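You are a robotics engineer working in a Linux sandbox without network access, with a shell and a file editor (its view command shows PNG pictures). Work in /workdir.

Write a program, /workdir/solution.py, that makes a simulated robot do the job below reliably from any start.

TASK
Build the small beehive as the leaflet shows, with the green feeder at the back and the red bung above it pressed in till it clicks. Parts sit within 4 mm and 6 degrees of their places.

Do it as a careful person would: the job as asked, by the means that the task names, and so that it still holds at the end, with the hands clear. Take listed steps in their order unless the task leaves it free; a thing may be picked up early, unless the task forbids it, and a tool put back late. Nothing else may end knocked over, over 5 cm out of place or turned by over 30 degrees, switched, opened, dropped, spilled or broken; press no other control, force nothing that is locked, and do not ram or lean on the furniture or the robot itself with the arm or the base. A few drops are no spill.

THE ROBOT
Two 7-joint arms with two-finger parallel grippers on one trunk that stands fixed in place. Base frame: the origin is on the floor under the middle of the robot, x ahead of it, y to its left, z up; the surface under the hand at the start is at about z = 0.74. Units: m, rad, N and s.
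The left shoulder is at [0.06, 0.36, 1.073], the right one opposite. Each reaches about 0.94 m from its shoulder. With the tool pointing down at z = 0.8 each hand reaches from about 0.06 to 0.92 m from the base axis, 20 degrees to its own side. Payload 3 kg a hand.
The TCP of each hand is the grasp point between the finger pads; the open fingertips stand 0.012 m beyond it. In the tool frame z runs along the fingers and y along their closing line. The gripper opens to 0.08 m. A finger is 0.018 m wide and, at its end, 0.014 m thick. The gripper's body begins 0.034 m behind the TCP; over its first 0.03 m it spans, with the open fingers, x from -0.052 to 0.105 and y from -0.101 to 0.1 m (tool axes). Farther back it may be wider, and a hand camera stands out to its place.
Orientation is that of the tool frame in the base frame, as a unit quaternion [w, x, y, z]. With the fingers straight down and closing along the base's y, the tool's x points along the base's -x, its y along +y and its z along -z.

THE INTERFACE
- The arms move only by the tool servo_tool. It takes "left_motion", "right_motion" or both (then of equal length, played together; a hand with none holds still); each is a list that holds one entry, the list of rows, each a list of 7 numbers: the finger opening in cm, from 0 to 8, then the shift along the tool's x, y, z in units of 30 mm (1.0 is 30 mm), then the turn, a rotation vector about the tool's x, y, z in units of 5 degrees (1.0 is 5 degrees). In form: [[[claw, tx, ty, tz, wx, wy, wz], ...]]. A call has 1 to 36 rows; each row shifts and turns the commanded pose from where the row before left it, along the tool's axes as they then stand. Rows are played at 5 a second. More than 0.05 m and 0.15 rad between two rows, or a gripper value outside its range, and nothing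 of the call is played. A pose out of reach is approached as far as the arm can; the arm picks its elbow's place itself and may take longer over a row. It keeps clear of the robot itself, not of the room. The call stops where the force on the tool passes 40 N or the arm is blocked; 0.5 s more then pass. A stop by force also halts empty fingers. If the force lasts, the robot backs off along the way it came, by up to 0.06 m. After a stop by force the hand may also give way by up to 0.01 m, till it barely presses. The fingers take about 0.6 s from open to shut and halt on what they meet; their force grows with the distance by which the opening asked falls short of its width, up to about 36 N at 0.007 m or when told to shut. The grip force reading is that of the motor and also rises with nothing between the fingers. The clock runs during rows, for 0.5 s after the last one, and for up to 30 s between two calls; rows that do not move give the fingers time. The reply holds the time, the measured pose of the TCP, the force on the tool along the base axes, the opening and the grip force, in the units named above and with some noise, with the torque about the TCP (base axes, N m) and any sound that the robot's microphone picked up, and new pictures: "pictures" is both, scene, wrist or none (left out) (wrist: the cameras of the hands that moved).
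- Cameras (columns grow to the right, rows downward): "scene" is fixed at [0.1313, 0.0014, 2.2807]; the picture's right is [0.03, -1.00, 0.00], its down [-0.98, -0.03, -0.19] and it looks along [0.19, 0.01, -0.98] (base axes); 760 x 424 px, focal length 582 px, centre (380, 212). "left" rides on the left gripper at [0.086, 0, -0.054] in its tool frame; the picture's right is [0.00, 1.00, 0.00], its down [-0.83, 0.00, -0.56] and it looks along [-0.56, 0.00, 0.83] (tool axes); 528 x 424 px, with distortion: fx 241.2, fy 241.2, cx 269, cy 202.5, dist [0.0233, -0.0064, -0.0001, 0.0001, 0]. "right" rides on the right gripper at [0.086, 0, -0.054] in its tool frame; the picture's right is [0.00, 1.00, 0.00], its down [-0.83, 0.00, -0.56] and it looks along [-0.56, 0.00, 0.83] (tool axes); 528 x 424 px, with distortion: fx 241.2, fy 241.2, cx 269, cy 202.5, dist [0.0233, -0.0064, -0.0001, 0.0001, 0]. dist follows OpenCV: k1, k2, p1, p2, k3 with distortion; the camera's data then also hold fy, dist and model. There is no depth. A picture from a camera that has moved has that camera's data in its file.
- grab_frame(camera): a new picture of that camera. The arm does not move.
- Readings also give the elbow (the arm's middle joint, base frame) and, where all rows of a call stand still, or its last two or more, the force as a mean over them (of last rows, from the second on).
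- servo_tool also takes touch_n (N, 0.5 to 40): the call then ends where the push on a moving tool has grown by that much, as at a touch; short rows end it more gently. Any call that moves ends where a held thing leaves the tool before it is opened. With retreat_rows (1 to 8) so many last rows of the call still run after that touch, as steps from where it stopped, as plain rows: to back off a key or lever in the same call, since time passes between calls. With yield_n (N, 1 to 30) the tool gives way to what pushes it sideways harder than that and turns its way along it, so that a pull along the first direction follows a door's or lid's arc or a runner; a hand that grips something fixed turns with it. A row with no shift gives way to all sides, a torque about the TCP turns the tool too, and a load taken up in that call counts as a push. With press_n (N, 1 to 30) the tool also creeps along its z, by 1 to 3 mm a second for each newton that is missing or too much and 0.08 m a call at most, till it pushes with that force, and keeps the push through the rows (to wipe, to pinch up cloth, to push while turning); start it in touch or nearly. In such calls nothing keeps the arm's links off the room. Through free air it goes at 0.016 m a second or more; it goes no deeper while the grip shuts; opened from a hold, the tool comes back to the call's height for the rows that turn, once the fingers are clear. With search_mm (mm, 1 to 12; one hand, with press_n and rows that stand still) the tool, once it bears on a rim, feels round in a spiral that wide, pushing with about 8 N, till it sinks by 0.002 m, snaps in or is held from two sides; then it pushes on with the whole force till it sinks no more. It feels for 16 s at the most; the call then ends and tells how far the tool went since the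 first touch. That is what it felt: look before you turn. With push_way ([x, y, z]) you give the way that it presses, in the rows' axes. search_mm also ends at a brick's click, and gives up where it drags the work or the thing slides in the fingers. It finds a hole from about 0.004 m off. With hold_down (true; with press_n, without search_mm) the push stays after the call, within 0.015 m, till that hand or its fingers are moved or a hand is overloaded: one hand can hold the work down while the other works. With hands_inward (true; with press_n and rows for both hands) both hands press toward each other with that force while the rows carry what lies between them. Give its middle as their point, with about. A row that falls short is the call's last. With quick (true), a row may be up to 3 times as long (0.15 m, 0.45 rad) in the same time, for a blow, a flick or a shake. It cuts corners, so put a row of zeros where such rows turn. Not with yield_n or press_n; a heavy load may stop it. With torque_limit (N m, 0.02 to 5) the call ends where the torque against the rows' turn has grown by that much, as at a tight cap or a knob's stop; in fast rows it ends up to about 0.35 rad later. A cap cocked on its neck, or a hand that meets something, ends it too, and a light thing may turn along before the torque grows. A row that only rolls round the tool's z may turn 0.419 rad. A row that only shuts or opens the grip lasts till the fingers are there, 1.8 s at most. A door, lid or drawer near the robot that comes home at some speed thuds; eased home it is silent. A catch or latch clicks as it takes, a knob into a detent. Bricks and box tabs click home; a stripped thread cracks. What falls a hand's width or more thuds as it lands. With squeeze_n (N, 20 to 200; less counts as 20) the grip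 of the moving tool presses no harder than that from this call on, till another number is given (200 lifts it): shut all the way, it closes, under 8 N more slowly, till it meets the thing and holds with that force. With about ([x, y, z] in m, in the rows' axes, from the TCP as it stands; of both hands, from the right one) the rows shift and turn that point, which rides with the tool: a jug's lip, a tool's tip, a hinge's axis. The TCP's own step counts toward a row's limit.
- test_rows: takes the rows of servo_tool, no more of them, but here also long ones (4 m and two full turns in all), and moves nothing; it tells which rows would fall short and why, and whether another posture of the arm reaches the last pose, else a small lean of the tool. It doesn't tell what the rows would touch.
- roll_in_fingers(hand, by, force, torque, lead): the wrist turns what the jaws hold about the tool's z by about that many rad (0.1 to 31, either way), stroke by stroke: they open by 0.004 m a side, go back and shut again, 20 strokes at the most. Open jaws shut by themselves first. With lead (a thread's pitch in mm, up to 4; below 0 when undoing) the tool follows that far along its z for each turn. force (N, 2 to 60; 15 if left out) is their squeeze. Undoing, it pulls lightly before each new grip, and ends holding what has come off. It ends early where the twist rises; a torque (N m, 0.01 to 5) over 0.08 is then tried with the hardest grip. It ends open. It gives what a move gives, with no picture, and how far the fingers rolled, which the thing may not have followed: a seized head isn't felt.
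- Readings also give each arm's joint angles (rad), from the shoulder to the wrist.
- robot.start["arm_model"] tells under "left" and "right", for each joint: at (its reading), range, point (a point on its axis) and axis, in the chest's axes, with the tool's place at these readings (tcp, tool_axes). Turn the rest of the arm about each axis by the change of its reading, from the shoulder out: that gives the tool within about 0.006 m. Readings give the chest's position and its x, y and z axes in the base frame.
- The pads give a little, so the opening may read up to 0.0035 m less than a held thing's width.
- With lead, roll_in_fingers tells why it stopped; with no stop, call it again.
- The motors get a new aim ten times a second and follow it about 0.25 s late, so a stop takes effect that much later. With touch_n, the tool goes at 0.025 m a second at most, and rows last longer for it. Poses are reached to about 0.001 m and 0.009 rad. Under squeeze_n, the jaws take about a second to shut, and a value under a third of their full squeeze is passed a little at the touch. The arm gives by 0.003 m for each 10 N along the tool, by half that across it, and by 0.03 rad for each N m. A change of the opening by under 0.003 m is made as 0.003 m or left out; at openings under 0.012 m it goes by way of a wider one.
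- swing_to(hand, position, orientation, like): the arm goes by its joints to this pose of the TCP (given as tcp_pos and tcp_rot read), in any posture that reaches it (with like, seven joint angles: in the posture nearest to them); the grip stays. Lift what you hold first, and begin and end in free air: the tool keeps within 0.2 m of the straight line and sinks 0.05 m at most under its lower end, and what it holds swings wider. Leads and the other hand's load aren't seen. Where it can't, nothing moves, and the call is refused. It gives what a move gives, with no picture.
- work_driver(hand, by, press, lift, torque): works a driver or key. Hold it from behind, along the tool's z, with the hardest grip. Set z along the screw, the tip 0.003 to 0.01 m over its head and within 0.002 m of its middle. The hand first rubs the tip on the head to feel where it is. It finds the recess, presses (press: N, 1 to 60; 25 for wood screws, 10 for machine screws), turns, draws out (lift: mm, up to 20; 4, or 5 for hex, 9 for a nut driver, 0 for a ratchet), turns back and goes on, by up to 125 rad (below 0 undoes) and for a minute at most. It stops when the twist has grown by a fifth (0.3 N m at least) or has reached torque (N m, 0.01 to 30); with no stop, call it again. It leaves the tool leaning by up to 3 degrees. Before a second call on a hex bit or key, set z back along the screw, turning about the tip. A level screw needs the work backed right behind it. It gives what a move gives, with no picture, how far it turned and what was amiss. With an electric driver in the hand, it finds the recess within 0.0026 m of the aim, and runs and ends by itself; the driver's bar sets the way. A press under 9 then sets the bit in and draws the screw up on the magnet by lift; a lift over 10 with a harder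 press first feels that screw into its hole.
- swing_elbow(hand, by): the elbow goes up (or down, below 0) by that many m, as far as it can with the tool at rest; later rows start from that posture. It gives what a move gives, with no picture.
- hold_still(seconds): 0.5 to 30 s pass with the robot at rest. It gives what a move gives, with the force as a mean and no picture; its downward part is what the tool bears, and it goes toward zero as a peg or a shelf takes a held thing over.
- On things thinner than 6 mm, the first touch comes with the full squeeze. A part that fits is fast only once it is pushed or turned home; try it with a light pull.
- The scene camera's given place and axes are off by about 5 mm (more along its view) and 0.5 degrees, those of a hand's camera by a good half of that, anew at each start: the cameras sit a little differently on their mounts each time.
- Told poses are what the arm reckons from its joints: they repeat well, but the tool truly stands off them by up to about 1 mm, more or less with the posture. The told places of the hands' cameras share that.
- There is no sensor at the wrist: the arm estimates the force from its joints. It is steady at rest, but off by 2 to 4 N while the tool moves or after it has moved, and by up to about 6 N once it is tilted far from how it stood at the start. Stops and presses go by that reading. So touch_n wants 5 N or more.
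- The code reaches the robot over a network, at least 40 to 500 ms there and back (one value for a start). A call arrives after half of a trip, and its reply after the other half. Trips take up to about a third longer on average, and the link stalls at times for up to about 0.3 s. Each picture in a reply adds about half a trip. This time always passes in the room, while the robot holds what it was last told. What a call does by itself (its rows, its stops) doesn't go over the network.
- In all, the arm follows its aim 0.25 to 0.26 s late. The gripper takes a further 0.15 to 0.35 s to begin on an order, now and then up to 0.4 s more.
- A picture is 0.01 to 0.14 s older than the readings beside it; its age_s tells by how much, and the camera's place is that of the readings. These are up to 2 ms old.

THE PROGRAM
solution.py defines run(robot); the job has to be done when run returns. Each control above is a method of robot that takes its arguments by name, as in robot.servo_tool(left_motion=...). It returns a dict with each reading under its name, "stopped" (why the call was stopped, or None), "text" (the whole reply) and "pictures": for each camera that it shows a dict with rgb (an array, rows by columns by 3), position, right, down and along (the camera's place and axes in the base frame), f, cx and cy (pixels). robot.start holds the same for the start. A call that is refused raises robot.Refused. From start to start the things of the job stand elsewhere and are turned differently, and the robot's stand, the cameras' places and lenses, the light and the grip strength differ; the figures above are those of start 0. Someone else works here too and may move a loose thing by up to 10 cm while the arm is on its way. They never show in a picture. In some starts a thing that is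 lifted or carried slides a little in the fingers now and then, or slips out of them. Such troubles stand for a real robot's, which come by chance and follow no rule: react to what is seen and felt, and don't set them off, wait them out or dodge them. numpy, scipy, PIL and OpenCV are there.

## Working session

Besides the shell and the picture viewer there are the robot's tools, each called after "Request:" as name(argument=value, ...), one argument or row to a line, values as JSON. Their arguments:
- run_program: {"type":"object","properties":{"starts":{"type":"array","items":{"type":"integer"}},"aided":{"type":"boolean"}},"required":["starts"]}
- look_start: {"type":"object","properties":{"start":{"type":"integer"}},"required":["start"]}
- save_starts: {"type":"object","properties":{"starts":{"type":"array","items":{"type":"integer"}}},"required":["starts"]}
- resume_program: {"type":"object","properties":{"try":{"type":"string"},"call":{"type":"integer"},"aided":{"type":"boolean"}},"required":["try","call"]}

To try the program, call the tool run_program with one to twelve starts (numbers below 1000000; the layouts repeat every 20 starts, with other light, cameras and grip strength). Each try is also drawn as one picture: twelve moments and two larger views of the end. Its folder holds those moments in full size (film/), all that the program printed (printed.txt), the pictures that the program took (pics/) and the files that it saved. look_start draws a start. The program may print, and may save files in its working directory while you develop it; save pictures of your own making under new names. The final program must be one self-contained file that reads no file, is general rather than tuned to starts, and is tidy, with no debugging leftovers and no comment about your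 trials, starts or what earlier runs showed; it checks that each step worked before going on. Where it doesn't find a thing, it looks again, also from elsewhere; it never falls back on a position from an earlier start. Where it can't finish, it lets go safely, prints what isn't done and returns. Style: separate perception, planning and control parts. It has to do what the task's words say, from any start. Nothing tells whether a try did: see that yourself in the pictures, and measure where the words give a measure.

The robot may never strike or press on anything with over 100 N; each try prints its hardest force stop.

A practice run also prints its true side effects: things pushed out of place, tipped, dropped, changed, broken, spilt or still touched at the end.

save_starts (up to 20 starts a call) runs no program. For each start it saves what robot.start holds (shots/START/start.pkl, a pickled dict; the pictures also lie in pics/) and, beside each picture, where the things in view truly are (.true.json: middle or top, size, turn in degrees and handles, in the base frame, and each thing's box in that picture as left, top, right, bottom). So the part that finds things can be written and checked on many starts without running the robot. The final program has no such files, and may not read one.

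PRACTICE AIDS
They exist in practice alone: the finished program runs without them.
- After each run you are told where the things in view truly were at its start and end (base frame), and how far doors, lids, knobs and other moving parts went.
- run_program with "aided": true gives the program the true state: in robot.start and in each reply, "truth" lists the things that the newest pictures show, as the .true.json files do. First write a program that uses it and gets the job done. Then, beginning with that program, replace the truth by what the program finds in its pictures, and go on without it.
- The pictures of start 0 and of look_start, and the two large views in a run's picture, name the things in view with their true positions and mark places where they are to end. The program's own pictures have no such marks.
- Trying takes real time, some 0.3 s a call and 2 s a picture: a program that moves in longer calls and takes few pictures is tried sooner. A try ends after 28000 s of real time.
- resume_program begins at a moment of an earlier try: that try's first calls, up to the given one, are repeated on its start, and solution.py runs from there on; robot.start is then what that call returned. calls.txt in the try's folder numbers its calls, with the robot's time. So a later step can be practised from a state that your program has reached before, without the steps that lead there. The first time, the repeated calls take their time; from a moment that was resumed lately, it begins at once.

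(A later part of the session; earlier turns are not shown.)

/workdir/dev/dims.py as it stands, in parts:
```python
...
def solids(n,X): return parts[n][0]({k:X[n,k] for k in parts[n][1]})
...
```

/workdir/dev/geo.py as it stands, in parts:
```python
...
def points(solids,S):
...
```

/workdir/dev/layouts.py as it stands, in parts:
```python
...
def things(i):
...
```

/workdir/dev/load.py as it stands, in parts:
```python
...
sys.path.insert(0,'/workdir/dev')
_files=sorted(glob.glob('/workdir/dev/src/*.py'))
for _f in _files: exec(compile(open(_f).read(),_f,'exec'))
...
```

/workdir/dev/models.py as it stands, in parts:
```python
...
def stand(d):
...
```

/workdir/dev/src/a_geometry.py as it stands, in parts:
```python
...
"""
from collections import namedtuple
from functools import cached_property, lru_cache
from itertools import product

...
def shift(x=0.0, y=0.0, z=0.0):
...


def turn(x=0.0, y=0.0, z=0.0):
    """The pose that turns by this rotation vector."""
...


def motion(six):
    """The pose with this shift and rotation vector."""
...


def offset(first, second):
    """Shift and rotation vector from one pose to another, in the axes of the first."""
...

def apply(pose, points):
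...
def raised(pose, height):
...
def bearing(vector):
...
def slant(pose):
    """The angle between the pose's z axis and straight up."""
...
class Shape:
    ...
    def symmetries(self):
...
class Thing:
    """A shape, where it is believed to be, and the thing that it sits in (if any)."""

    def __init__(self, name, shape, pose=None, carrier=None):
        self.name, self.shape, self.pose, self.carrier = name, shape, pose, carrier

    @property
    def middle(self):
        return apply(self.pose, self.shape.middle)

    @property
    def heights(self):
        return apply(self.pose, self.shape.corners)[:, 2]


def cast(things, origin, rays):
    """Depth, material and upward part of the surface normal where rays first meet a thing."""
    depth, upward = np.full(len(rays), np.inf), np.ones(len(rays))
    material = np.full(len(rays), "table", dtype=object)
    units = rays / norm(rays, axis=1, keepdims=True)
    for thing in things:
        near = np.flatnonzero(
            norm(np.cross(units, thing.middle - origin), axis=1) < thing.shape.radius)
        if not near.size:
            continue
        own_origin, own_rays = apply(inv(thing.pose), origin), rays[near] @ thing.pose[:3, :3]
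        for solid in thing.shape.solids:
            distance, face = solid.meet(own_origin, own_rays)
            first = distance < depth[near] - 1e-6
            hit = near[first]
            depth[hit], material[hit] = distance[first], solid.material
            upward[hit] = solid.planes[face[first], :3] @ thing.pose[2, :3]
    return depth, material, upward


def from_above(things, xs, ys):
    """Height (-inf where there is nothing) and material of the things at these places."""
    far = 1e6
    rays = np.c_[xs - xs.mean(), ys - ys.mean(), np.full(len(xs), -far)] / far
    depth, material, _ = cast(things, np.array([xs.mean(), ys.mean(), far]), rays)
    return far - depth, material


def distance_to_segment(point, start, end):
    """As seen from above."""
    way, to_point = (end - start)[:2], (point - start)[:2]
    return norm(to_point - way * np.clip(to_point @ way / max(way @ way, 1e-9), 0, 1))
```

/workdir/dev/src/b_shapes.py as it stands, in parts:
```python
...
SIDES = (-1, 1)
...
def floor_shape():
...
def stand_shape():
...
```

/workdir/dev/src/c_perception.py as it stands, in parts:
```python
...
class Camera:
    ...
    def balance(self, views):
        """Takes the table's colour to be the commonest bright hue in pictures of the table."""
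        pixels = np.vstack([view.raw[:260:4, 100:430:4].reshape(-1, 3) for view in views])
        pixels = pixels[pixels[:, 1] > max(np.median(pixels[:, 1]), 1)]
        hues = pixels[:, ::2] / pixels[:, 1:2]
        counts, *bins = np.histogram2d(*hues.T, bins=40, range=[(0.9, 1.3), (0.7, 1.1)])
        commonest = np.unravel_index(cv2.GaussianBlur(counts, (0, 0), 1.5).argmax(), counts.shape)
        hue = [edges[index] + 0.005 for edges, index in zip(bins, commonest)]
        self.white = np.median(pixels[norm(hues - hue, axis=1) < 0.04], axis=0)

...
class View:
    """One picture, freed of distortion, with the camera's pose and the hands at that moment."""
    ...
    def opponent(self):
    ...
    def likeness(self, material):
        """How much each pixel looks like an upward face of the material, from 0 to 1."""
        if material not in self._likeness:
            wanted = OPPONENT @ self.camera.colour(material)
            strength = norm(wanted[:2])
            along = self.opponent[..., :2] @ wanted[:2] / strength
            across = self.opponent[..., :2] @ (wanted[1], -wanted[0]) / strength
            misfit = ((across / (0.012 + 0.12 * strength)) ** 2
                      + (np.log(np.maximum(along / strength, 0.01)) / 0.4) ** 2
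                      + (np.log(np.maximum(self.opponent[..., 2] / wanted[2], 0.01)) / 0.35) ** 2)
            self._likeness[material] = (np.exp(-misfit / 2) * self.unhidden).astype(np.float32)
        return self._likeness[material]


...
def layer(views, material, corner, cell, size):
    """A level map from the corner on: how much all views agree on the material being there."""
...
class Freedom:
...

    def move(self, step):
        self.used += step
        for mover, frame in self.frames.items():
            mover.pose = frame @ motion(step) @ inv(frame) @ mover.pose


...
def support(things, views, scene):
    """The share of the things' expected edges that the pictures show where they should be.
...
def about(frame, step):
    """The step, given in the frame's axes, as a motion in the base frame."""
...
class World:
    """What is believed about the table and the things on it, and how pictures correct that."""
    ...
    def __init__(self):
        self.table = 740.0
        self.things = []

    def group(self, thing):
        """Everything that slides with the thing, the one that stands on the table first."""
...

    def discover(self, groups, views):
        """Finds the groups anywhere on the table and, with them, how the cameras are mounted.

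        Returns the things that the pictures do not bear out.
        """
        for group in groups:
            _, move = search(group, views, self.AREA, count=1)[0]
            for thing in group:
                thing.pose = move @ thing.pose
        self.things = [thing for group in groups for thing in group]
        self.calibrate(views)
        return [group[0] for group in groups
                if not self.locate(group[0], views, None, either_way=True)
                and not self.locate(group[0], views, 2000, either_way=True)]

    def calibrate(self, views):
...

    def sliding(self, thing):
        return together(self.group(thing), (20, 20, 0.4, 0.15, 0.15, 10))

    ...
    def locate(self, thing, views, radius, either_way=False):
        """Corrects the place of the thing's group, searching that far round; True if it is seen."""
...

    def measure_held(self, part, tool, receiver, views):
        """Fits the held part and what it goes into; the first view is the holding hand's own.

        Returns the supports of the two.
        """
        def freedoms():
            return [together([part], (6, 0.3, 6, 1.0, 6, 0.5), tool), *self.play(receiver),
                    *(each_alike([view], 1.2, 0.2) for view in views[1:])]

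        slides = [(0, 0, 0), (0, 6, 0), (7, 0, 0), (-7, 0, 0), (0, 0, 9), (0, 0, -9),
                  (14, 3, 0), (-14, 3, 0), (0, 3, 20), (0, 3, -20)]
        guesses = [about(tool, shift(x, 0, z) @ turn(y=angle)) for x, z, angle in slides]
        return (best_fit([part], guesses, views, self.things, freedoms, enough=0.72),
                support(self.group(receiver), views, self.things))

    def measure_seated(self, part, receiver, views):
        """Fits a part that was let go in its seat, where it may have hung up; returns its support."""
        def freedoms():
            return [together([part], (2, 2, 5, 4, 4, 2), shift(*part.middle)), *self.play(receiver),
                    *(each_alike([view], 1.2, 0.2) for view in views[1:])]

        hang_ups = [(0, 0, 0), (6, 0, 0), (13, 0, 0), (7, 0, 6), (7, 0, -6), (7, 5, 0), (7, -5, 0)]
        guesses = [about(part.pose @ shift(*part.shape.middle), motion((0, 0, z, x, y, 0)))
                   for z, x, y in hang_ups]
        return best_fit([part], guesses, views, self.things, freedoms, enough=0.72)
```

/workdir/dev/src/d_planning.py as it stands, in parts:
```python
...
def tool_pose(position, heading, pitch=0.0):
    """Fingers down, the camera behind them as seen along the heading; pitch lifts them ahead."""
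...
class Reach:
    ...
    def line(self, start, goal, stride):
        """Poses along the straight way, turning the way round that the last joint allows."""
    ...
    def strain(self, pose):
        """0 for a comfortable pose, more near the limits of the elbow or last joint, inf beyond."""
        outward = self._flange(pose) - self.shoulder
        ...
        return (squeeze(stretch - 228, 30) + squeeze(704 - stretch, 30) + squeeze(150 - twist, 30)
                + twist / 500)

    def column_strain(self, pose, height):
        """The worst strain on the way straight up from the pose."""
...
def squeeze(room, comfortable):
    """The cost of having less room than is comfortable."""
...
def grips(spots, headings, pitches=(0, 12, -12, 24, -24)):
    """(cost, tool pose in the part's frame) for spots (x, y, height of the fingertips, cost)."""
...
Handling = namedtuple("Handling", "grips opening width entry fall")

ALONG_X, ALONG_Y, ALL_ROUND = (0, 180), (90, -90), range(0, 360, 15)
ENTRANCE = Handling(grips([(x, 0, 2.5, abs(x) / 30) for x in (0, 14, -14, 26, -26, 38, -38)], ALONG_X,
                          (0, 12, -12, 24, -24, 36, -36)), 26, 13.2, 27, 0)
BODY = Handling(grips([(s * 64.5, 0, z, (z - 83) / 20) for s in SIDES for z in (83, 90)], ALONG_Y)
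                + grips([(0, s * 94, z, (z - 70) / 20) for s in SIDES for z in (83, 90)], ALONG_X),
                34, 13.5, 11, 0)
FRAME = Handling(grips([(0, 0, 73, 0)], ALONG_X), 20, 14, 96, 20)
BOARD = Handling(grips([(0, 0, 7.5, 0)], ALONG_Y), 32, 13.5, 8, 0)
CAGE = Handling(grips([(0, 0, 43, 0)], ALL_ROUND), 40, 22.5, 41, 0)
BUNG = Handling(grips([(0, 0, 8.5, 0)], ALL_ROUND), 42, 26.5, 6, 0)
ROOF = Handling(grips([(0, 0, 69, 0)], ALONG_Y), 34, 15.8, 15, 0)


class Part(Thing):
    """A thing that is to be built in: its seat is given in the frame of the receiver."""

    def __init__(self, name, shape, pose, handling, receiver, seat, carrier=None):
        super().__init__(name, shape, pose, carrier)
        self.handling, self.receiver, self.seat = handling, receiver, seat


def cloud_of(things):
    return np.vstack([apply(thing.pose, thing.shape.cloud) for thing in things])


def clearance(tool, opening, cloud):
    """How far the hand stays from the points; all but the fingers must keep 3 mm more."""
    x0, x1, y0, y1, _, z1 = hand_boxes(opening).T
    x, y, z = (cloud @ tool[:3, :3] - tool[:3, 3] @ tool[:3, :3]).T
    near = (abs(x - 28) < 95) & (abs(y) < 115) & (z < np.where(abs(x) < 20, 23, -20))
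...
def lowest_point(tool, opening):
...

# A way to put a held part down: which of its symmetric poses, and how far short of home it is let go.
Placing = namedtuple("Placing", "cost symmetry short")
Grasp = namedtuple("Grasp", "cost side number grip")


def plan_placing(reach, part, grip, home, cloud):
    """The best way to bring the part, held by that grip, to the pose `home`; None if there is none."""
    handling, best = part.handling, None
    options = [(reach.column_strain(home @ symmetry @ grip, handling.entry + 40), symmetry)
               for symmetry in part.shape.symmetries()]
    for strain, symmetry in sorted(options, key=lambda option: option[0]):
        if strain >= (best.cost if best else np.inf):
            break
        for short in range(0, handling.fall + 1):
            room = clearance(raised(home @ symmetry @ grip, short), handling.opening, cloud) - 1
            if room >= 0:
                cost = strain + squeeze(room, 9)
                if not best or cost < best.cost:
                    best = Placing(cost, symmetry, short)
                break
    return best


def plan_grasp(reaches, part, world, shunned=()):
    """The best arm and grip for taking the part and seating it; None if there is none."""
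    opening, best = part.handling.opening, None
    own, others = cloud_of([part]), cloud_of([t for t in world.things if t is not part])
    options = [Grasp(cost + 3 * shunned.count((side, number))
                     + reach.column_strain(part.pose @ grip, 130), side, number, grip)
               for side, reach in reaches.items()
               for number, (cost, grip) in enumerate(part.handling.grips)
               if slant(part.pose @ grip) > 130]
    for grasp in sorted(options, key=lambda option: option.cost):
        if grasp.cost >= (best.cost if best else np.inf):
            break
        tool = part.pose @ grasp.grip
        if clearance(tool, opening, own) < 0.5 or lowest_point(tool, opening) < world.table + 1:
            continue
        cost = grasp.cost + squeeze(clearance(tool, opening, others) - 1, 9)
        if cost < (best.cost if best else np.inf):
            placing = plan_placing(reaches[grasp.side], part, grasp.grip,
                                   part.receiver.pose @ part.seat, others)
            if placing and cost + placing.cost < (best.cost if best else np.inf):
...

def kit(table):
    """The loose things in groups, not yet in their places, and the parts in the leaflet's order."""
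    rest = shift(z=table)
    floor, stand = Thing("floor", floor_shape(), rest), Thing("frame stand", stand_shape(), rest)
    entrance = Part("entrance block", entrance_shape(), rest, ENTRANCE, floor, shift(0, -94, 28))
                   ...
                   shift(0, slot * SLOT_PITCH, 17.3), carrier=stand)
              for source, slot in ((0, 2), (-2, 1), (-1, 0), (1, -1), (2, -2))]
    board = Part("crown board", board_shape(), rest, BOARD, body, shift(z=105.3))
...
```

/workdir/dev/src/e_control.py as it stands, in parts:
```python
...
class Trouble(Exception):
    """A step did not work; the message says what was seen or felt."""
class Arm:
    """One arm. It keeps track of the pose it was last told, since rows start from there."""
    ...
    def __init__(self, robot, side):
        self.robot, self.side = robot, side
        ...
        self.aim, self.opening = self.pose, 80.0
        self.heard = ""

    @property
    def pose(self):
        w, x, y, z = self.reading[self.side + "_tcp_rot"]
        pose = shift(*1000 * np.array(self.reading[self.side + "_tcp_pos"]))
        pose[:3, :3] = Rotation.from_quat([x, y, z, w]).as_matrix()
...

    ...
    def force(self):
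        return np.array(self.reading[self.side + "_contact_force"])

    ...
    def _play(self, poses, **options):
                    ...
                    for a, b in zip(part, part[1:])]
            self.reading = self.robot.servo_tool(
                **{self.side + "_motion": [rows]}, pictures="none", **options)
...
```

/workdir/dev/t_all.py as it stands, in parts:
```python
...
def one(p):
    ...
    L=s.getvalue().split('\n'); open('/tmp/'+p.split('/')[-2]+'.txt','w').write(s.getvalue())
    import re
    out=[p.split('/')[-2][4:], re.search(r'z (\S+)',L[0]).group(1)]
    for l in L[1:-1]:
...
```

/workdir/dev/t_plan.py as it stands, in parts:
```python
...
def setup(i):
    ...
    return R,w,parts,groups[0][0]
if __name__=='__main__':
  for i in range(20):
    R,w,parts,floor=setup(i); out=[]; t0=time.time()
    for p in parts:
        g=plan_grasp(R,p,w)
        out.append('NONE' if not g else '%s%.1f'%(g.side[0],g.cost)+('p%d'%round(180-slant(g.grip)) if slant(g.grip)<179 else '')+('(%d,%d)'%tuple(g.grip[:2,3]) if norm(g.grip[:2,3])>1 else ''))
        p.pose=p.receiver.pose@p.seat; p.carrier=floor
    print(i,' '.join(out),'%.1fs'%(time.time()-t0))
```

```bash
cd /workdir/dev; python - <<'E'
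p='src/d_planning.py'; s=open(p).read()
a=s.index('ALONG_X, ALONG_Y'); b=s.index('def cloud_of')
s=s[:a]+'''ALONG_X, ALONG_Y, ALL_ROUND = (0, 180), (90, -90), range(0, 360, 15)
ENTRANCE = Handling(grips([(x, 0, 2.5, abs(x) / 30) for x in (0, 13, -13, 26, -26, 38, -38, 57, -57)],
                          ALONG_X, (0, 12, -12, 24, -24, -36, -45)), 26, 13.2, 27, 0)
BODY = Handling(grips([(s * 64.5, 0, z, (z - 83) / 20) for s in SIDES for z in (83, 90)], ALONG_Y)
                + grips([(0, s * 94, z, (z - 70) / 20) for s in SIDES for z in (83, 90)], ALONG_X),
                34, 13.5, 11, 0)
FRAME = Handling(grips([(x, 0, 73, abs(x) / 30) for x in (0, 25, -25)], ALONG_X), 20, 14, 96, 20)
BOARD = Handling(grips([(0, 0, 7.5, 0)], ALONG_Y), 32, 13.5, 8, 0)
CAGE = Handling(grips([(0, 0, 43, 0)], ALL_ROUND), 40, 22.5, 41, 0)
BUNG = Handling(grips([(0, 0, 8.5, 0)], ALL_ROUND), 42, 26.5, 6, 0)
ROOF = Handling(grips([(0, 0, 69, 0)], ALONG_Y), 34, 15.8, 15, 0)
STAND = Handling(grips([(s * 64.5, y, 72, abs(y) / 40) for s in SIDES for y in (0, 87, -87)], ALONG_Y),
                 32, 13.5, 0, 0)


class Part(Thing):
    """A thing that can be handled. If it belongs in the hive, it has a seat in a receiver."""

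    def __init__(self, name, shape, pose, handling, receiver=None, seat=None, carrier=None):
        super().__init__(name, shape, pose, carrier)
        self.handling, self.receiver, self.seat = handling, receiver, seat
        self.failed_grips = []

    @property
    def home(self):
        return self.receiver.pose @ self.seat


'''+s[b:]
a=s.index('# A way to put a held part down'); b=s.index('def kit(')
s=s[:a]+'''Grasp = namedtuple("Grasp", "cost side number grip")
# A way to seat a held part: in which of its symmetric poses, and how far short of home it is let go.
Placing = namedtuple("Placing", "cost symmetry short")
Slide = namedtuple("Slide", "part grasp way")


class Planner:
    """Chooses arms, grips and ways from what the world model holds."""

    def __init__(self, reaches, world):
        self.reaches, self.world = reaches, world

    def _cloud_without(self, things):
        return cloud_of([thing for thing in self.world.things if thing not in things])

    def holds(self, part):
        """All ways to take hold of the part where it is, the easiest first."""
        opening, found = part.handling.opening, []
        own, others = cloud_of([part]), self._cloud_without([part])
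        for number, (cost, grip) in enumerate(part.handling.grips):
            tool = part.pose @ grip
            if (slant(tool) < 130 or lowest_point(tool, opening) < self.world.table + 1
                    or clearance(tool, opening, own) < 0.5):
                continue
            cost += squeeze(clearance(tool, opening, others) - 1, 9)
            for side, reach in self.reaches.items():
                total = (cost + reach.column_strain(tool, 130)
                         + 2 * part.failed_grips.count((side, number)))
                if total < np.inf:
                    found.append(Grasp(total, side, number, grip))
        return sorted(found, key=lambda grasp: grasp.cost)

    def placing(self, side, part, grip):
        """The best way to seat the part, held by that grip; None if there is none."""
        handling, cloud, found = part.handling, self._cloud_without([part]), []
        for symmetry in part.shape.symmetries():
            tool = part.home @ symmetry @ grip
            strain = self.reaches[side].column_strain(tool, handling.entry + 40)
            for short in range(handling.fall + 1 if strain < np.inf else 0):
                room = clearance(raised(tool, short), handling.opening, cloud) - 1
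                if room >= 0:
                    found.append(Placing(strain + squeeze(room, 9), symmetry, short))
                    break
        return min(found, key=lambda placing: placing.cost, default=None)

    def grasp(self, part):
        """The best arm and grip for both taking the part and seating it; None if there is none."""
        found = (grasp._replace(cost=grasp.cost + placing.cost) for grasp in self.holds(part)
                 if (placing := self.placing(grasp.side, part, grasp.grip)))
        return min(islice(found, 10), key=lambda grasp: grasp.cost, default=None)

    def slides(self, part, goals):
        """For those goals that allow it, a way to slide the part there over the table."""
        holds, cloud = self.holds(part), self._cloud_without(self.world.group(part))
        for goal in goals if holds else ():
            step = offset(part.pose, goal)
            way = [part.pose @ motion(step * share) for share in np.linspace(0.125, 1, 8)]
            if not all(self._fits(part.shape, pose, cloud) for pose in way):
                continue
            for grasp in holds[:12]:
                if all(clearance(pose @ grasp.grip, part.handling.opening, cloud) >= 1
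                       and self.reaches[grasp.side].column_strain(pose @ grasp.grip, 130) < np.inf
                       for pose in way):
                    yield Slide(part, grasp, way)
                    break

    def _fits(self, shape, pose, cloud):
        """Whether the shape would stand on the table there, clear of the points."""
        local = apply(inv(pose), cloud)[:, :2]
        inside = np.all((local > shape.low[:2] - 5) & (local < shape.high[:2] + 5), axis=1)
        return not inside.any() and self.world.on_table(apply(pose, shape.cloud[::7])) > 0.85

    def room_for(self, part):
        """A slide of the part, or else of a neighbour, after which it can be taken; or None."""
        movable = [thing for thing in self.world.things if isinstance(thing, Part)
                   and not thing.carrier and norm(thing.middle - part.middle) < 250]
        for thing in sorted(movable, key=lambda thing: norm(thing.middle - part.middle)):
            turns = (0, 30, -30, 60, -60) if thing is part else (0,)
            goals = [shift(*distance * turn(z=angle)[:2, 0]) @ about(thing.pose, turn(z=by)) @ thing.pose
                     for distance, by, angle
                     in product((40, 65, 90, 120), turns, range(0, 360, 30))]
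            for slide in self.slides(thing, goals):
                group = self.world.group(thing)
                before = [member.pose for member in group]
                self.world.shove(thing, slide.way[-1])
                easy = [grasp for grasp in self.holds(part) if grasp.cost < 3][:4]
                useful = any(self.placing(grasp.side, part, grasp.grip) for grasp in easy
                             if slant(grasp.grip) > 160 and grasp.cost < 2.5)
                for member, pose in zip(group, before):
                    member.pose = pose
                if useful:
                    return slide
        return None

    def viewpoint(self, side, target, distance, pitch, heading):
        """A comfortable pose for looking at the target, as near to that heading as may be."""
        poses = [(abs(by) / 40 + (distance - far) / 30 + abs(lean - pitch) / 15,
                  viewpoint(target, far, heading + by, lean))
                 for by, far, lean in product(range(-180, 180, 15), (distance, 0.85 * distance),
                                              (pitch, pitch - 15, pitch + 15))]
        return min(poses, key=lambda pose: pose[0] + self.reaches[side].strain(pose[1]))[1]


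'''+s[b:]
s=s.replace('''    floor, stand = Thing("floor", floor_shape(), rest), Thing("frame stand", stand_shape(), rest)''','''    floor, stand = Thing("floor", floor_shape(), rest), Part("frame stand", stand_shape(), rest, STAND)''')
s=s.replace('''                + twist / 500)''','''                + twist / 500 + max(0, -self.sign * pose[1, 3]) / 200)''')
s=s.replace("for source, slot in ((0, 2), (-2, 1), (-1, 0), (1, -1), (2, -2))]","for source, slot in ((0, 2), (2, 1), (1, 0), (-1, -1), (-2, -2))]")
open(p,'w').write(s)

p='src/a_geometry.py'; s=open(p).read()
s=s.replace('from itertools import product','from itertools import islice, product')
open(p,'w').write(s)

p='src/c_perception.py'; s=open(p).read()
s=s.replace('''            strength = norm(wanted[:2])
            along = self.opponent[..., :2] @ wanted[:2] / strength
            across = self.opponent[..., :2] @ (wanted[1], -wanted[0]) / strength
            misfit = ((across / (0.012 + 0.12 * strength)) ** 2
                      + (np.log(np.maximum(along / strength, 0.01)) / 0.4) ** 2
                      + (np.log(np.maximum(self.opponent[..., 2] / wanted[2], 0.01)) / 0.35) ** 2)
''','''            hue, strength = self.opponent[..., :2], norm(wanted[:2])
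            misfit = (np.log(np.maximum(self.opponent[..., 2] / wanted[2], 0.01)) / 0.35) ** 2
            if material == "table":
                misfit += (norm(hue, axis=2) / 0.025) ** 2
            else:
                along, across = hue @ wanted[:2] / strength, hue @ (wanted[1], -wanted[0]) / strength
                misfit += ((np.log(np.maximum(along / strength, 0.01)) / 0.4) ** 2
                           + (across / (0.012 + 0.12 * strength)) ** 2)
''')
s=s.replace('''        self.things = []

''','''        self.table_outline = None
        self.things = []

''')
s=s.replace('''        self.calibrate(views)
        return [''','''        self.calibrate(views)
        self.trace_table(views)
        return [''')
s=s.replace('''    def sliding(self, thing):''','''    def trace_table(self, views, cell=5.0):
        """Outlines the table: the hull of its largest patch of colour and of the things on it."""
        corner = np.array(self.AREA[:2])
        size = tuple(int(extent / cell) for extent in self.AREA[2:] - corner)
        bare = (layer(views, "table", (*corner, self.table), cell, size) > 0.35).astype(np.uint8)
        _, patches = cv2.connectedComponents(cv2.morphologyEx(bare, cv2.MORPH_OPEN, np.ones((7, 7))))
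        places = [thing.middle[:2] for thing in self.things]
        for number in range(1, patches.max() + 1):
            cells = corner + cell * np.argwhere(patches == number)[:, ::-1]
            if min(norm(cells - thing.middle[:2], axis=1).min() - thing.shape.radius
                   for thing in self.things) < 30:
                places += list(cells)
        self.table_outline = cv2.convexHull(np.array(places, np.float32))

    def on_table(self, points):
        """The share of the points that lie over the table."""
        return np.mean([cv2.pointPolygonTest(self.table_outline, (x, y), False) >= 0
                        for x, y in points[:, :2].tolist()])

    def shove(self, root, pose):
        """Notes that a thing, with all that sits in it, has come to this pose."""
        move = pose @ inv(root.pose)
        for thing in self.group(root):
            thing.pose = move @ thing.pose

    def sliding(self, thing):''')
open(p,'w').write(s)

p='src/e_control.py'; s=open(p).read()
s=s.replace('''        self.heard = ""
''','''        self.heard = ""
        self.held, self.grasp = None, None
''')
a=s.index('    def move(')
s=s[:a]+'''    @property
    def middle(self):
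        """The middle of the hand's casing."""
        return apply(self.pose, np.array([0, 0, -70]))

    def move(self, *goals, stride=40.0, **options):
        """Goes through the goals in straight lines; returns why it was stopped, or None."""
        poses = [self.aim]
        for goal in goals:
            poses += self.reach.line(poses[-1], goal, stride)
        stop = self._play(poses + [poses[-1]], **options)
        drift = offset(self.aim, self.pose)
        self.aim = self.aim @ motion(drift * (1.0 if norm(drift[:3]) > 1.8 else 0.4))
        return stop

    def feel(self, goal, force=9):
        """Goes slowly toward the goal; returns True if it touched something on the way."""
        return bool(self.move(goal, stride=5, touch_n=force))

    def push_down(self, by):
        """Moves the aim down, however little the hand can follow; returns the force down."""
        self._play([self.aim, *[raised(self.aim, -by)] * 3])
        return self.force[2]

    def grip(self, opening):
        self.opening = opening
        self._play([self.aim] * 2)
        for _ in range(3):
            width = self.width
            self._play([self.aim] * 2)
            if abs(self.width - width) < 1:
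                break

    def take(self, part):
        """Notes that the part is between the fingers, which centre it and square it to them."""
        self.held, self.grasp = part, inv(self.pose) @ part.pose

    def _play(self, poses, **options):
        units = np.repeat([30.0, 5.0], 3)
        for first in range(0, len(poses) - 1, self.ROWS_PER_CALL):
            batch = poses[first:first + self.ROWS_PER_CALL + 1]
            rows = [[self.opening / 10, *(offset(a, b) / units).tolist()]
                    for a, b in zip(batch, batch[1:])]
            self.reading = self.robot.servo_tool(
                **{self.side + "_motion": [rows]}, pictures="none", **options)
            self.heard += " ".join(re.findall("heard: .*", self.reading["text"]))
            fell_short = "out of reach" in self.reading["text"]
            self.aim = self.pose if self.reading["stopped"] or fell_short else batch[-1]
            self._follow_held()
            if fell_short:
                raise Trouble(f"the {self.side} arm could not reach its goal")
            if self.reading["stopped"]:
                return self.reading["stopped"]
        return None

    def _follow_held(self):
        if self.held:
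            part = self.held
            part.pose = self.pose @ self.grasp
            if self.width < part.handling.width - 5:
                self.held = None
                raise Trouble(f"the {part.name} slipped out of the fingers")
'''
open(p,'w').write(s)
p='src/a_geometry.py'; s=open(p).read()
s=s.replace('from collections import','import re\nfrom collections import')
open(p,'w').write(s)
E
cat > src/f_job.py <<'E'


# ==========================================================================================
# The job
# ==========================================================================================

class Builder:
    """Looks the table over and builds the hive, checking each part before the next."""

    # Targets (x, y toward the arm's own side), distance, heading and pitch of the first looks.
    SURVEY = (((480, 450), 400, 0, -25), ((560, 380), 400, 70, -25), ((780, 280), 420, 0, -5),
              ((500, 200), 380, -90, -15), ((560, 30), 380, -140, -15), ((420, 150), 340, -45, -30))

    def __init__(self, robot):
        self.robot, self.world = robot, World()
        self.arms = {side: Arm(robot, side) for side in ("left", "right")}
        self.planner = Planner({side: arm.reach for side, arm in self.arms.items()}, self.world)
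        self.groups, self.to_do = kit(self.world.table)
        self.floor, self.stand = self.groups[0][0], self.groups[2][0]
        self.stand_shift = np.zeros(3)

    def build(self):
        self.survey()
        while self.to_do:
            self.install(self.to_do[0])
            self.to_do.pop(0)
        self.put_stand_back()

    # ---- Getting about and looking ----

    def other(self, arm):
        return next(other for other in self.arms.values() if other is not arm)

    def go(self, arm, goal):
        """Takes the hand up, across above everything, and down to the goal."""
        other = self.other(arm)
        if min(distance_to_segment(other.middle, arm.middle, goal[:3, 3]),
               distance_to_segment(goal[:3, 3], other.reach.shoulder, other.middle)) < 195:
            if not other.held and norm(other.pose[:3, 3] - self.parking(other)[:3, 3]) > 20:
                self.travel(other, self.parking(other))
        self.travel(arm, goal)

    def travel(self, arm, goal):
        tops = [thing.heights.max() for thing in self.world.things if thing is not arm.held]
        safe = max(tops, default=self.world.table + 270) + 20

        def above(pose):
            lowest = lowest_point(pose, arm.opening) - 10
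            if arm.held:
                lowest = min(lowest, apply(pose @ arm.grasp, arm.held.shape.corners)[:, 2].min())
            return raised(pose, max(0.0, safe - lowest))

        stop = (above(arm.aim)[2, 3] > arm.aim[2, 3] + 5 and arm.move(above(arm.aim), stride=10)
                or arm.move(above(goal))
                or above(goal)[2, 3] > goal[2, 3] and arm.feel(goal))
        if stop:
            raise Trouble(f"the {arm.side} hand met something on its way")

    def parking(self, arm):
        return tool_pose((350, 580 * arm.reach.sign, self.world.table + 340), 0)

    def snap(self, arm):
        picture = self.robot.grab_frame(camera=arm.side)["pictures"][arm.side]
        return View(picture, arm.camera, [each.hand for each in self.arms.values()])

    def watch(self, arm, target):
        """A picture of the target from the side, by the arm that has no work there."""
        if norm(self.other(arm).pose[:2, 3] - target[:2]) < 150:
            pose = self.planner.viewpoint(arm.side, target, 430, 12, -70 * arm.reach.sign)
            if norm(pose[:3, 3] - arm.pose[:3, 3]) > 25:
                self.travel(arm, pose)
        return self.snap(arm)

    def survey(self):
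        views = []
        for round_ in range(3):
            for arm in self.arms.values():
                self.travel(arm, self.parking(arm))
            for arm in self.arms.values():
                sign, own = arm.reach.sign, []
                for (x, y), distance, heading, pitch in self.SURVEY:
                    target = (x, sign * y, self.world.table + 30)
                    self.travel(arm, viewpoint(target, distance + 20 * round_,
                                               sign * (heading - 25 * round_), pitch))
                    own.append(self.snap(arm))
                self.travel(arm, self.parking(arm))
                arm.camera.balance(own)
                views = views[-len(own) * (len(self.arms) - 1):] + own
            unseen = self.world.discover(self.groups, views)
            needed = [thing.name for thing in unseen if isinstance(thing, Part) or thing is self.floor]
            if not needed:
                self.world.things = [thing for thing in self.world.things if thing not in unseen]
                return
        raise Trouble("could not find: " + ", ".join(needed))

    def find(self, thing, free_arms):
        """Looks for a thing that is not where it was thought to be, from ever more places."""
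        target = np.r_[thing.middle[:2], self.world.table + 50]
        arm = min(free_arms, key=lambda arm: norm(arm.reach.shoulder - target))
        views = []
        for heading, radius in ((0, 160), (-80, 160), (60, 300), (-150, 600)):
            self.go(arm, self.planner.viewpoint(arm.side, target, 380, -20, heading * arm.reach.sign))
            views.append(self.snap(arm))
            if self.world.locate(thing, views, radius):
                return
        raise Trouble(f"the {thing.name} is nowhere to be seen")

    # ---- Taking a part ----

    def approach(self, part, choose):
        """Hovers over the part till a close look agrees with the plan that `choose` makes."""
        for _ in range(5):
            grasp = choose()
            arm, planned = self.arms[grasp.side], part.pose
            arm.opening = 80
            self.go(arm, raised(part.pose @ grasp.grip, 125))
            if not self.world.locate(part, [self.snap(arm)], 130):
                self.find(part, self.arms.values())
            elif norm(offset(planned, part.pose)) < 5:
                return arm, grasp
        raise Trouble(f"the {part.name} was never twice in the same place")

    def seize(self, arm, part, grasp):
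        handling, tool = part.handling, part.pose @ grasp.grip
        part.failed_grips.append((grasp.side, grasp.number))
        arm.grip(handling.opening)
        if arm.feel(raised(tool, 22)) or arm.feel(tool):
            raise Trouble(f"the hand met something on its way down to the {part.name}")
        arm.grip(0)
        if abs(arm.width - handling.width) > 2.5:
            raise Trouble(f"the fingers closed to {arm.width:.0f} mm at the {part.name}")
        part.failed_grips.pop()
        arm.held, arm.grasp = part, inv(tool) @ part.pose
        arm.grasp[[0, 2], 3] = (inv(arm.pose) @ part.pose)[[0, 2], 3]

    def let_go(self, arm):
        opening = arm.held.handling.opening
        arm.held = None
        arm.grip(opening)
        arm.move(raised(arm.aim, 40), stride=8)

    def choose_grasp(self, part):
        for _ in range(3):
            if grasp := self.planner.grasp(part):
                return grasp
            self.slide(lambda: self.planner.room_for(part))
        raise Trouble(f"there is no way to take the {part.name}")

    def slide(self, plan):
        """Slides a thing over the table as `plan` says."""
        def choose():
            nonlocal slide
            if not (slide := plan()):
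                raise Trouble("there is no room to move things apart")
            return slide.grasp

        slide = None
        choose()
        part = slide.part
        arm, grasp = self.approach(part, choose)
        start, step = part.pose, offset(slide.way[0], slide.way[-1]) * 8 / 7
        self.seize(arm, part, grasp)
        arm.held = None
        arm.feel(start @ motion(step) @ inv(arm.grasp), force=20)
        self.world.shove(part, arm.pose @ arm.grasp)
        if part is self.stand:
            self.stand_shift += part.pose[:3, 3] - start[:3, 3]
        arm.held = part
        self.let_go(arm)

    def put_stand_back(self):
        if norm(self.stand_shift) > 15:
            self.slide(lambda: next(self.planner.slides(
                self.stand, [shift(*-share * self.stand_shift) @ self.stand.pose
                             for share in (1.0, 0.85, 0.7, 0.5)]), None))

    # ---- Seating a part ----

    def check_held(self, arm, part):
        """Measures the held part and the hive with both cameras."""
        views = [self.snap(arm), self.watch(self.other(arm), part.pose[:3, 3] * (1, 1, 0) + (0, 0, part.home[2, 3] + 30))]
        shown, hive_shown = self.world.measure_held(part, arm.pose, part.receiver, views)
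        if hive_shown < World.FOUND:
            if not self.world.locate(self.floor, views[1:], 130):
                raise Trouble("the hive is not where it was")
            shown, hive_shown = self.world.measure_held(part, arm.pose, part.receiver, views)
        if shown < 0.4:
            raise Trouble(f"the {part.name} is not seen in the fingers")
        arm.grasp = inv(arm.pose) @ part.pose

    def seat(self, arm, part):
        """Lowers the held part into its seat, again and a little aside if it hangs up."""
        entry = part.handling.entry
        for aside in ((0, 0), (0, 0), (0.8, 0), (-0.8, 0), (0, 0.8), (0, -0.8), (1.6, 0), (-1.6, 0)):
            for _ in range(4):
                placing = self.planner.placing(arm.side, part, inv(arm.grasp))
                if not placing:
                    raise Trouble(f"the {part.name} cannot be seated as it is held")
                hover = raised(part.home @ placing.symmetry @ inv(arm.grasp), entry + 16)
                if norm(hover[:2, 3] - arm.pose[:2, 3]) > 15:
                    self.go(arm, hover)
                else:
                    arm.feel(hover)
                self.check_held(arm, part)
                if norm(offset(raised(part.home @ placing.symmetry, entry + 16), part.pose)) < 8:
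                    break
            tool = part.home @ shift(*aside) @ placing.symmetry @ inv(arm.grasp)
            if not arm.feel(raised(tool, entry + 4), force=7):
                arm.feel(raised(tool, placing.short or -1.0), force=7)
            self.check_held(arm, part)
            miss = offset(part.home @ placing.symmetry, part.pose)
            NOTE("seat", part.name, miss, placing.short)
            if miss[2] < placing.short + (6.5 if part.handling is BUNG else 2) and norm(miss[3:5]) < 3:
                return placing
            arm.move(raised(arm.aim, entry + 16 - miss[2]), stride=8)
        raise Trouble(f"the {part.name} would not go into its seat")

    def press(self, arm):
        """Presses down in small steps till the click and a little more, then eases off."""
        arm.heard, rest, steps = "", arm.force[2], 0
        while steps < 20 and not arm.reading["stopped"] or not steps:
            steps += 1
            if arm.push_down(1.5) - rest > (24 if arm.heard else 34):
                break
        NOTE("press", arm.force, arm.heard, steps)
        while steps and arm.force[2] - rest > 4:
            steps -= 1
            arm.push_down(-2.0)
        arm.aim = arm.pose
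        return bool(arm.heard)

    def is_home(self, arm, part):
        """Looks whether the part that was let go sits in its place."""
        arm.opening = 80
        self.go(arm, raised(arm.aim, 80))
        views = [self.snap(arm), self.watch(self.other(arm), part.middle)]
        shown = self.world.measure_seated(part, part.receiver, views)
        miss = offset(part.home, part.pose)
        NOTE("home", part.name, miss, shown)
        return shown > 0.4 and norm(miss[:3]) < 2.8 and norm(miss[3:]) < 3.5

    def install(self, part):
        for _ in range(5):
            try:
                arm, grasp = self.approach(part, lambda: self.choose_grasp(part))
                self.seize(arm, part, grasp)
                part.carrier = None
                if arm.feel(raised(arm.aim, 25), force=20):
                    raise Trouble(f"the {part.name} caught on something")
                placing = self.seat(arm, part)
                if part.handling is BUNG and not self.press(arm):
                    raise Trouble("the bung did not click")
                self.let_go(arm)
                part.pose, part.carrier = part.home, self.floor
                if self.is_home(arm, part):
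                    return
                raise Trouble(f"the {part.name} does not sit in its place")
            except Trouble as trouble:
                print(f"Trouble: {trouble}.")
                raise
        raise Trouble(f"gave up on the {part.name}")

    def withdraw(self):
        for arm in self.arms.values():
            self.travel(arm, self.parking(arm))


def run(robot):
    builder = Builder(robot)
    try:
        builder.build()
    except Trouble as trouble:
        print(f"Stopped: {trouble}. Not done: {', '.join(part.name for part in builder.to_do)}.")
    builder.withdraw()
E
cat > harness.py <<'E'
"""dev wrapper: logs calls, truth and perception results to log.txt; pickles perception inputs"""
import sys,pickle,glob,time,copy,traceback,os
for _f in sorted(glob.glob('/workdir/dev/src/*.py')): exec(compile(open(_f).read(),_f,'exec'))
np.set_printoptions(precision=1,suppress=True,linewidth=200)
LOG=None; N=[0,0.0]; TR={}; B=[None]
def NOTE(*a): print('%3d %4.0f'%tuple(N),*[round(x,2) if isinstance(x,float) else x for x in a],file=LOG,flush=True)
_print=print
def print(*a,**k):
    _print(*a,**k)
    if 'file' not in k: NOTE('PRINT',*a)
class Proxy:
    def __init__(s,r): s.r=r; s.start=r.start; s.Refused=r.Refused; s.hist=[]
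    def __getattr__(s,n):
        def f(**k):
            r=getattr(s.r,n)(**k); N[0]+=1; N[1]=r.get('time',N[1])
            if n=='servo_tool' and (r['stopped'] or 'heard' in r['text']):
                h='left' if 'left_motion' in k else 'right'
                NOTE('  stop',h,str(r['stopped'])[:150].replace('the force on the tool changed by as much as was asked','TOUCH'),r[h+'_tcp_pos'],r[h+'_contact_force'],re.findall('heard: .*',r['text']))
            s.hist.append((N[0],n,{a:b for a,b in r.items() if a not in('pictures','text')},[(a.side,a.held.name) for a in B[0].arms.values() if a.held] if B[0] else []))
            return r
        return f
def wrapm(cls,name,after):
    f=getattr(cls,name)
    def g(self,*a,**k):
        t=time.process_time(); r=f(self,*a,**k); after(self,r,time.process_time()-t,*a,**k); return r
    setattr(cls,name,g)
def dump(tag,w,views,**k):
    V=[dict(raw=np.clip(v.raw,0,255).round().astype(np.uint8),pose=v.pose,told=v.told,lens=v.lens,white=v.camera.white,hands=[(h.shape.solids[-1].corners[:,1].min()*2+5,h.pose) for h in v.hands]) for v in views]
    os.makedirs('d',exist_ok=True)
    pickle.dump(dict(views=V,things=[(t.name,t.pose,t.carrier and t.carrier.name) for t in w.things],**k),open('d/%03d_%s.pkl'%(N[0],tag),'wb'))
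def a_loc(w,r,t,thing,views,radius,**k):
    if len(views)>6: return
    NOTE('locate',thing.name,r,support(w.group(thing),views,w.things),thing.middle,round(bearing(thing.pose[:2,0]),1),'%.1fs'%t); dump('loc',w,views,i=w.things.index(thing))
wrapm(World,'locate',a_loc)
def a_held(w,r,t,part,tool,rec,views):
    arm=[a for a in B[0].arms.values() if a.held is part][0]
    NOTE('held',part.name,np.array(r)*100,'inhand',offset(np.eye(4),inv(tool)@part.pose@inv(arm.grasp)),'obs',offset(views[1].told@views[1].camera.mount,views[1].pose),'%.1fs'%t); dump('held',w,views,i=w.things.index(part),tool=tool)
wrapm(World,'measure_held',a_held)
wrapm(World,'measure_seated',lambda w,r,t,part,rec,views:dump('seated',w,views,i=w.things.index(part)))
wrapm(World,'discover',lambda w,r,t,g,v:NOTE('discover',[x.name for x in r],w.table,[offset(np.eye(4),a.camera.mount) for a in B[0].arms.values()],'%.0fs'%t,'table',w.table_outline.reshape(-1,2).min(0),w.table_outline.reshape(-1,2).max(0)))
wrapm(Planner,'grasp',lambda p,r,t,part:NOTE('plan',part.name,r and (r.side,round(float(r.cost),1),r.grip[:3,3],round(180-slant(r.grip))),'%.1fs'%t))
wrapm(Planner,'room_for',lambda p,r,t,part:NOTE('room',part.name,r and (r.part.name,r.grasp.side,r.grasp.grip[:3,3],round(180-slant(r.grasp.grip)),offset(r.part.pose,r.way[-1])),'%.1fs'%t))
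_init=Builder.__init__
def init(s,r): _init(s,r); B[0]=s
Builder.__init__=init
_run=run
def run(robot):
    global LOG
    LOG=open('log.txt','w'); p=Proxy(robot); t=time.time()
    try: _run(p)
    except BaseException: NOTE(traceback.format_exc()); raise
    finally: NOTE('END real %.0f'%(time.time()-t)); pickle.dump(p.hist,open('hist.pkl','wb'))
E
cd ..; echo "exec(compile(open('/workdir/dev/harness.py').read(),'/workdir/dev/harness.py','exec'))" > solution.py
cd dev; python - <<'E'
p='t_plan.py'; s=open(p).read()
a=s.index("if __name__")
s=s[:a]+'''if __name__=='__main__':
  for i in map(int,sys.argv[1:]) if sys.argv[1:] else range(20):
    R,w,parts,floor=setup(i); out=[]; t0=time.time(); P=Planner(R,w); cb=w.things[-1].middle
    w.table_outline=np.array([(cb[0]-160,cb[1]-130),(cb[0]+550,cb[1]-130),(cb[0]+550,cb[1]+950),(cb[0]-160,cb[1]+950)],np.float32)
    for p in parts:
        g=P.grasp(p)
        if not g:
            sl=P.room_for(p); out.append('[%s]'%(sl and '%s %s'%(sl.part.name[-5:],offset(sl.part.pose,sl.way[-1])[[0,1,5]].round())))
            if sl: w.shove(sl.part,sl.way[-1]); g=P.grasp(p)
        out.append('NONE' if not g else '%s%.1f'%(g.side[0],g.cost)+('p%d'%round(180-slant(g.grip)) if slant(g.grip)<179 else '')+('(%d,%d)'%tuple(g.grip[:2,3]) if norm(g.grip[:2,3])>1 else ''))
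        p.pose=p.home; p.carrier=floor
    print(i,' '.join(out),'%.1fs'%(time.time()-t0))
'''
open(p,'w').write(s)
E
python t_plan.py
```

```text
0 l1.9 l0.2(-64,0) l4.0 l3.8 l2.0 l3.8 l2.2 l0.4 l3.5 r2.2 l0.7 1.4s
1 l1.7 l0.2(-64,0) l3.9 l3.7 l1.9 l3.7 l2.1 l3.1p12 r3.2p12 r2.7p12 l0.7 1.3s
2 l1.8 l0.8(0,-94) l3.9 l3.7 l1.9 l4.4p12 l3.0(-25,0) l0.6 r3.0p12 r4.0 l0.5 1.6s
3 [block [-38. -12.   0.]] l3.8p24(-26,0) l0.2(-64,0) l3.9 l3.7 l1.9 l3.7 l2.1 r0.5 r4.6p24 r3.3p24 r0.4 1.9s
4 [block [ 39. -10.   0.]] l3.5(38,0) l0.2(-64,0) l4.5p12 l4.4p12 l2.5p12 l4.4p12 r3.3 l1.9 r3.0p24 l3.4 r0.5 1.9s
5 l1.8 l0.2(64,0) l3.9 l3.7 l1.9 l3.7 l2.1 l0.7 r3.1p12 r3.5 l1.3p12 1.4s
6 l2.1(-13,0) l0.2(-64,0) l3.9 l3.7 l1.9 l3.7 l2.1 r0.5 r2.0 r2.5p12 r0.4 1.5s
7 l1.8 l0.3(64,0) l3.9 l3.7 l1.9 l3.7 l2.2 r0.3 r2.0 r1.9 r0.2 1.2s
8 l4.0(-26,0) l0.1(-64,0) l4.6p12 l4.4p12 l2.6p12 l4.4p12 l3.6p12 l1.4p12 r2.9p12 r2.6 l0.9 1.4s
9 l1.8 l0.3(-64,0) l3.9 l3.7 l1.9 l3.7 l2.1 l0.6 r3.5p12 r3.9 l0.7 1.3s
10 l1.7 l0.2(64,0) l3.9 l3.7 l1.9 l3.7 [stand [19. 35. -0.]] l2.6 l0.4 r3.0 r3.1 l0.3 1.6s
11 l3.0(-26,0) l0.2(64,0) l4.6p12 l4.4p12 l2.6p12 l5.4p12(-25,0) r4.7(-25,0) r0.8 r2.8p12 l1.7 r0.7 1.4s
12 l1.9 l0.8(0,94) l3.9 l3.7 l1.9 l6.2p24(-25,0) l6.2p24(-25,0) l0.8 r2.7 r3.5 r1.4p12 1.2s
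13 [block [-23.  33.   0.]] l3.0(-38,0) l0.2(-64,0) l3.9 l3.6 l1.9 l3.7 l2.1 l0.4 l2.8 r4.7p24 l0.2 2.8s
14 l1.8 l0.2(64,0) l3.9 l3.7 l1.9 l4.5(-25,0) l4.6p12(-25,0) l0.5 r3.1 r3.5 r1.2 1.3s
15 l3.9(13,0) l0.2(64,0) l4.0 l3.7 l1.9 l3.7 l2.2 r0.4 r2.2 l2.5p12 r0.3 1.4s
16 l2.1 l0.2(64,0) l4.5 l3.7 l1.9 l4.5(-25,0) l3.0(-25,0) r0.5 r2.4p12 r2.0 r0.4 1.3s
17 l1.8 l0.2(64,0) l3.9 l3.7 l1.9 l3.7 [stand [26. 30.  0.]] l3.2(25,0) l0.5 r2.8 r2.2 r1.5p12 1.5s
18 l2.0 l0.3(64,0) l3.9 l3.7 l1.9 l3.7 l3.0(-25,0) r0.6 r2.4 r1.8 r0.5 1.4s
19 l4.1(-26,0) l0.2(64,0) l3.9 l3.7 l1.9 l3.7 l2.1 r0.7 r2.2 r2.7 r0.6 1.3s
```

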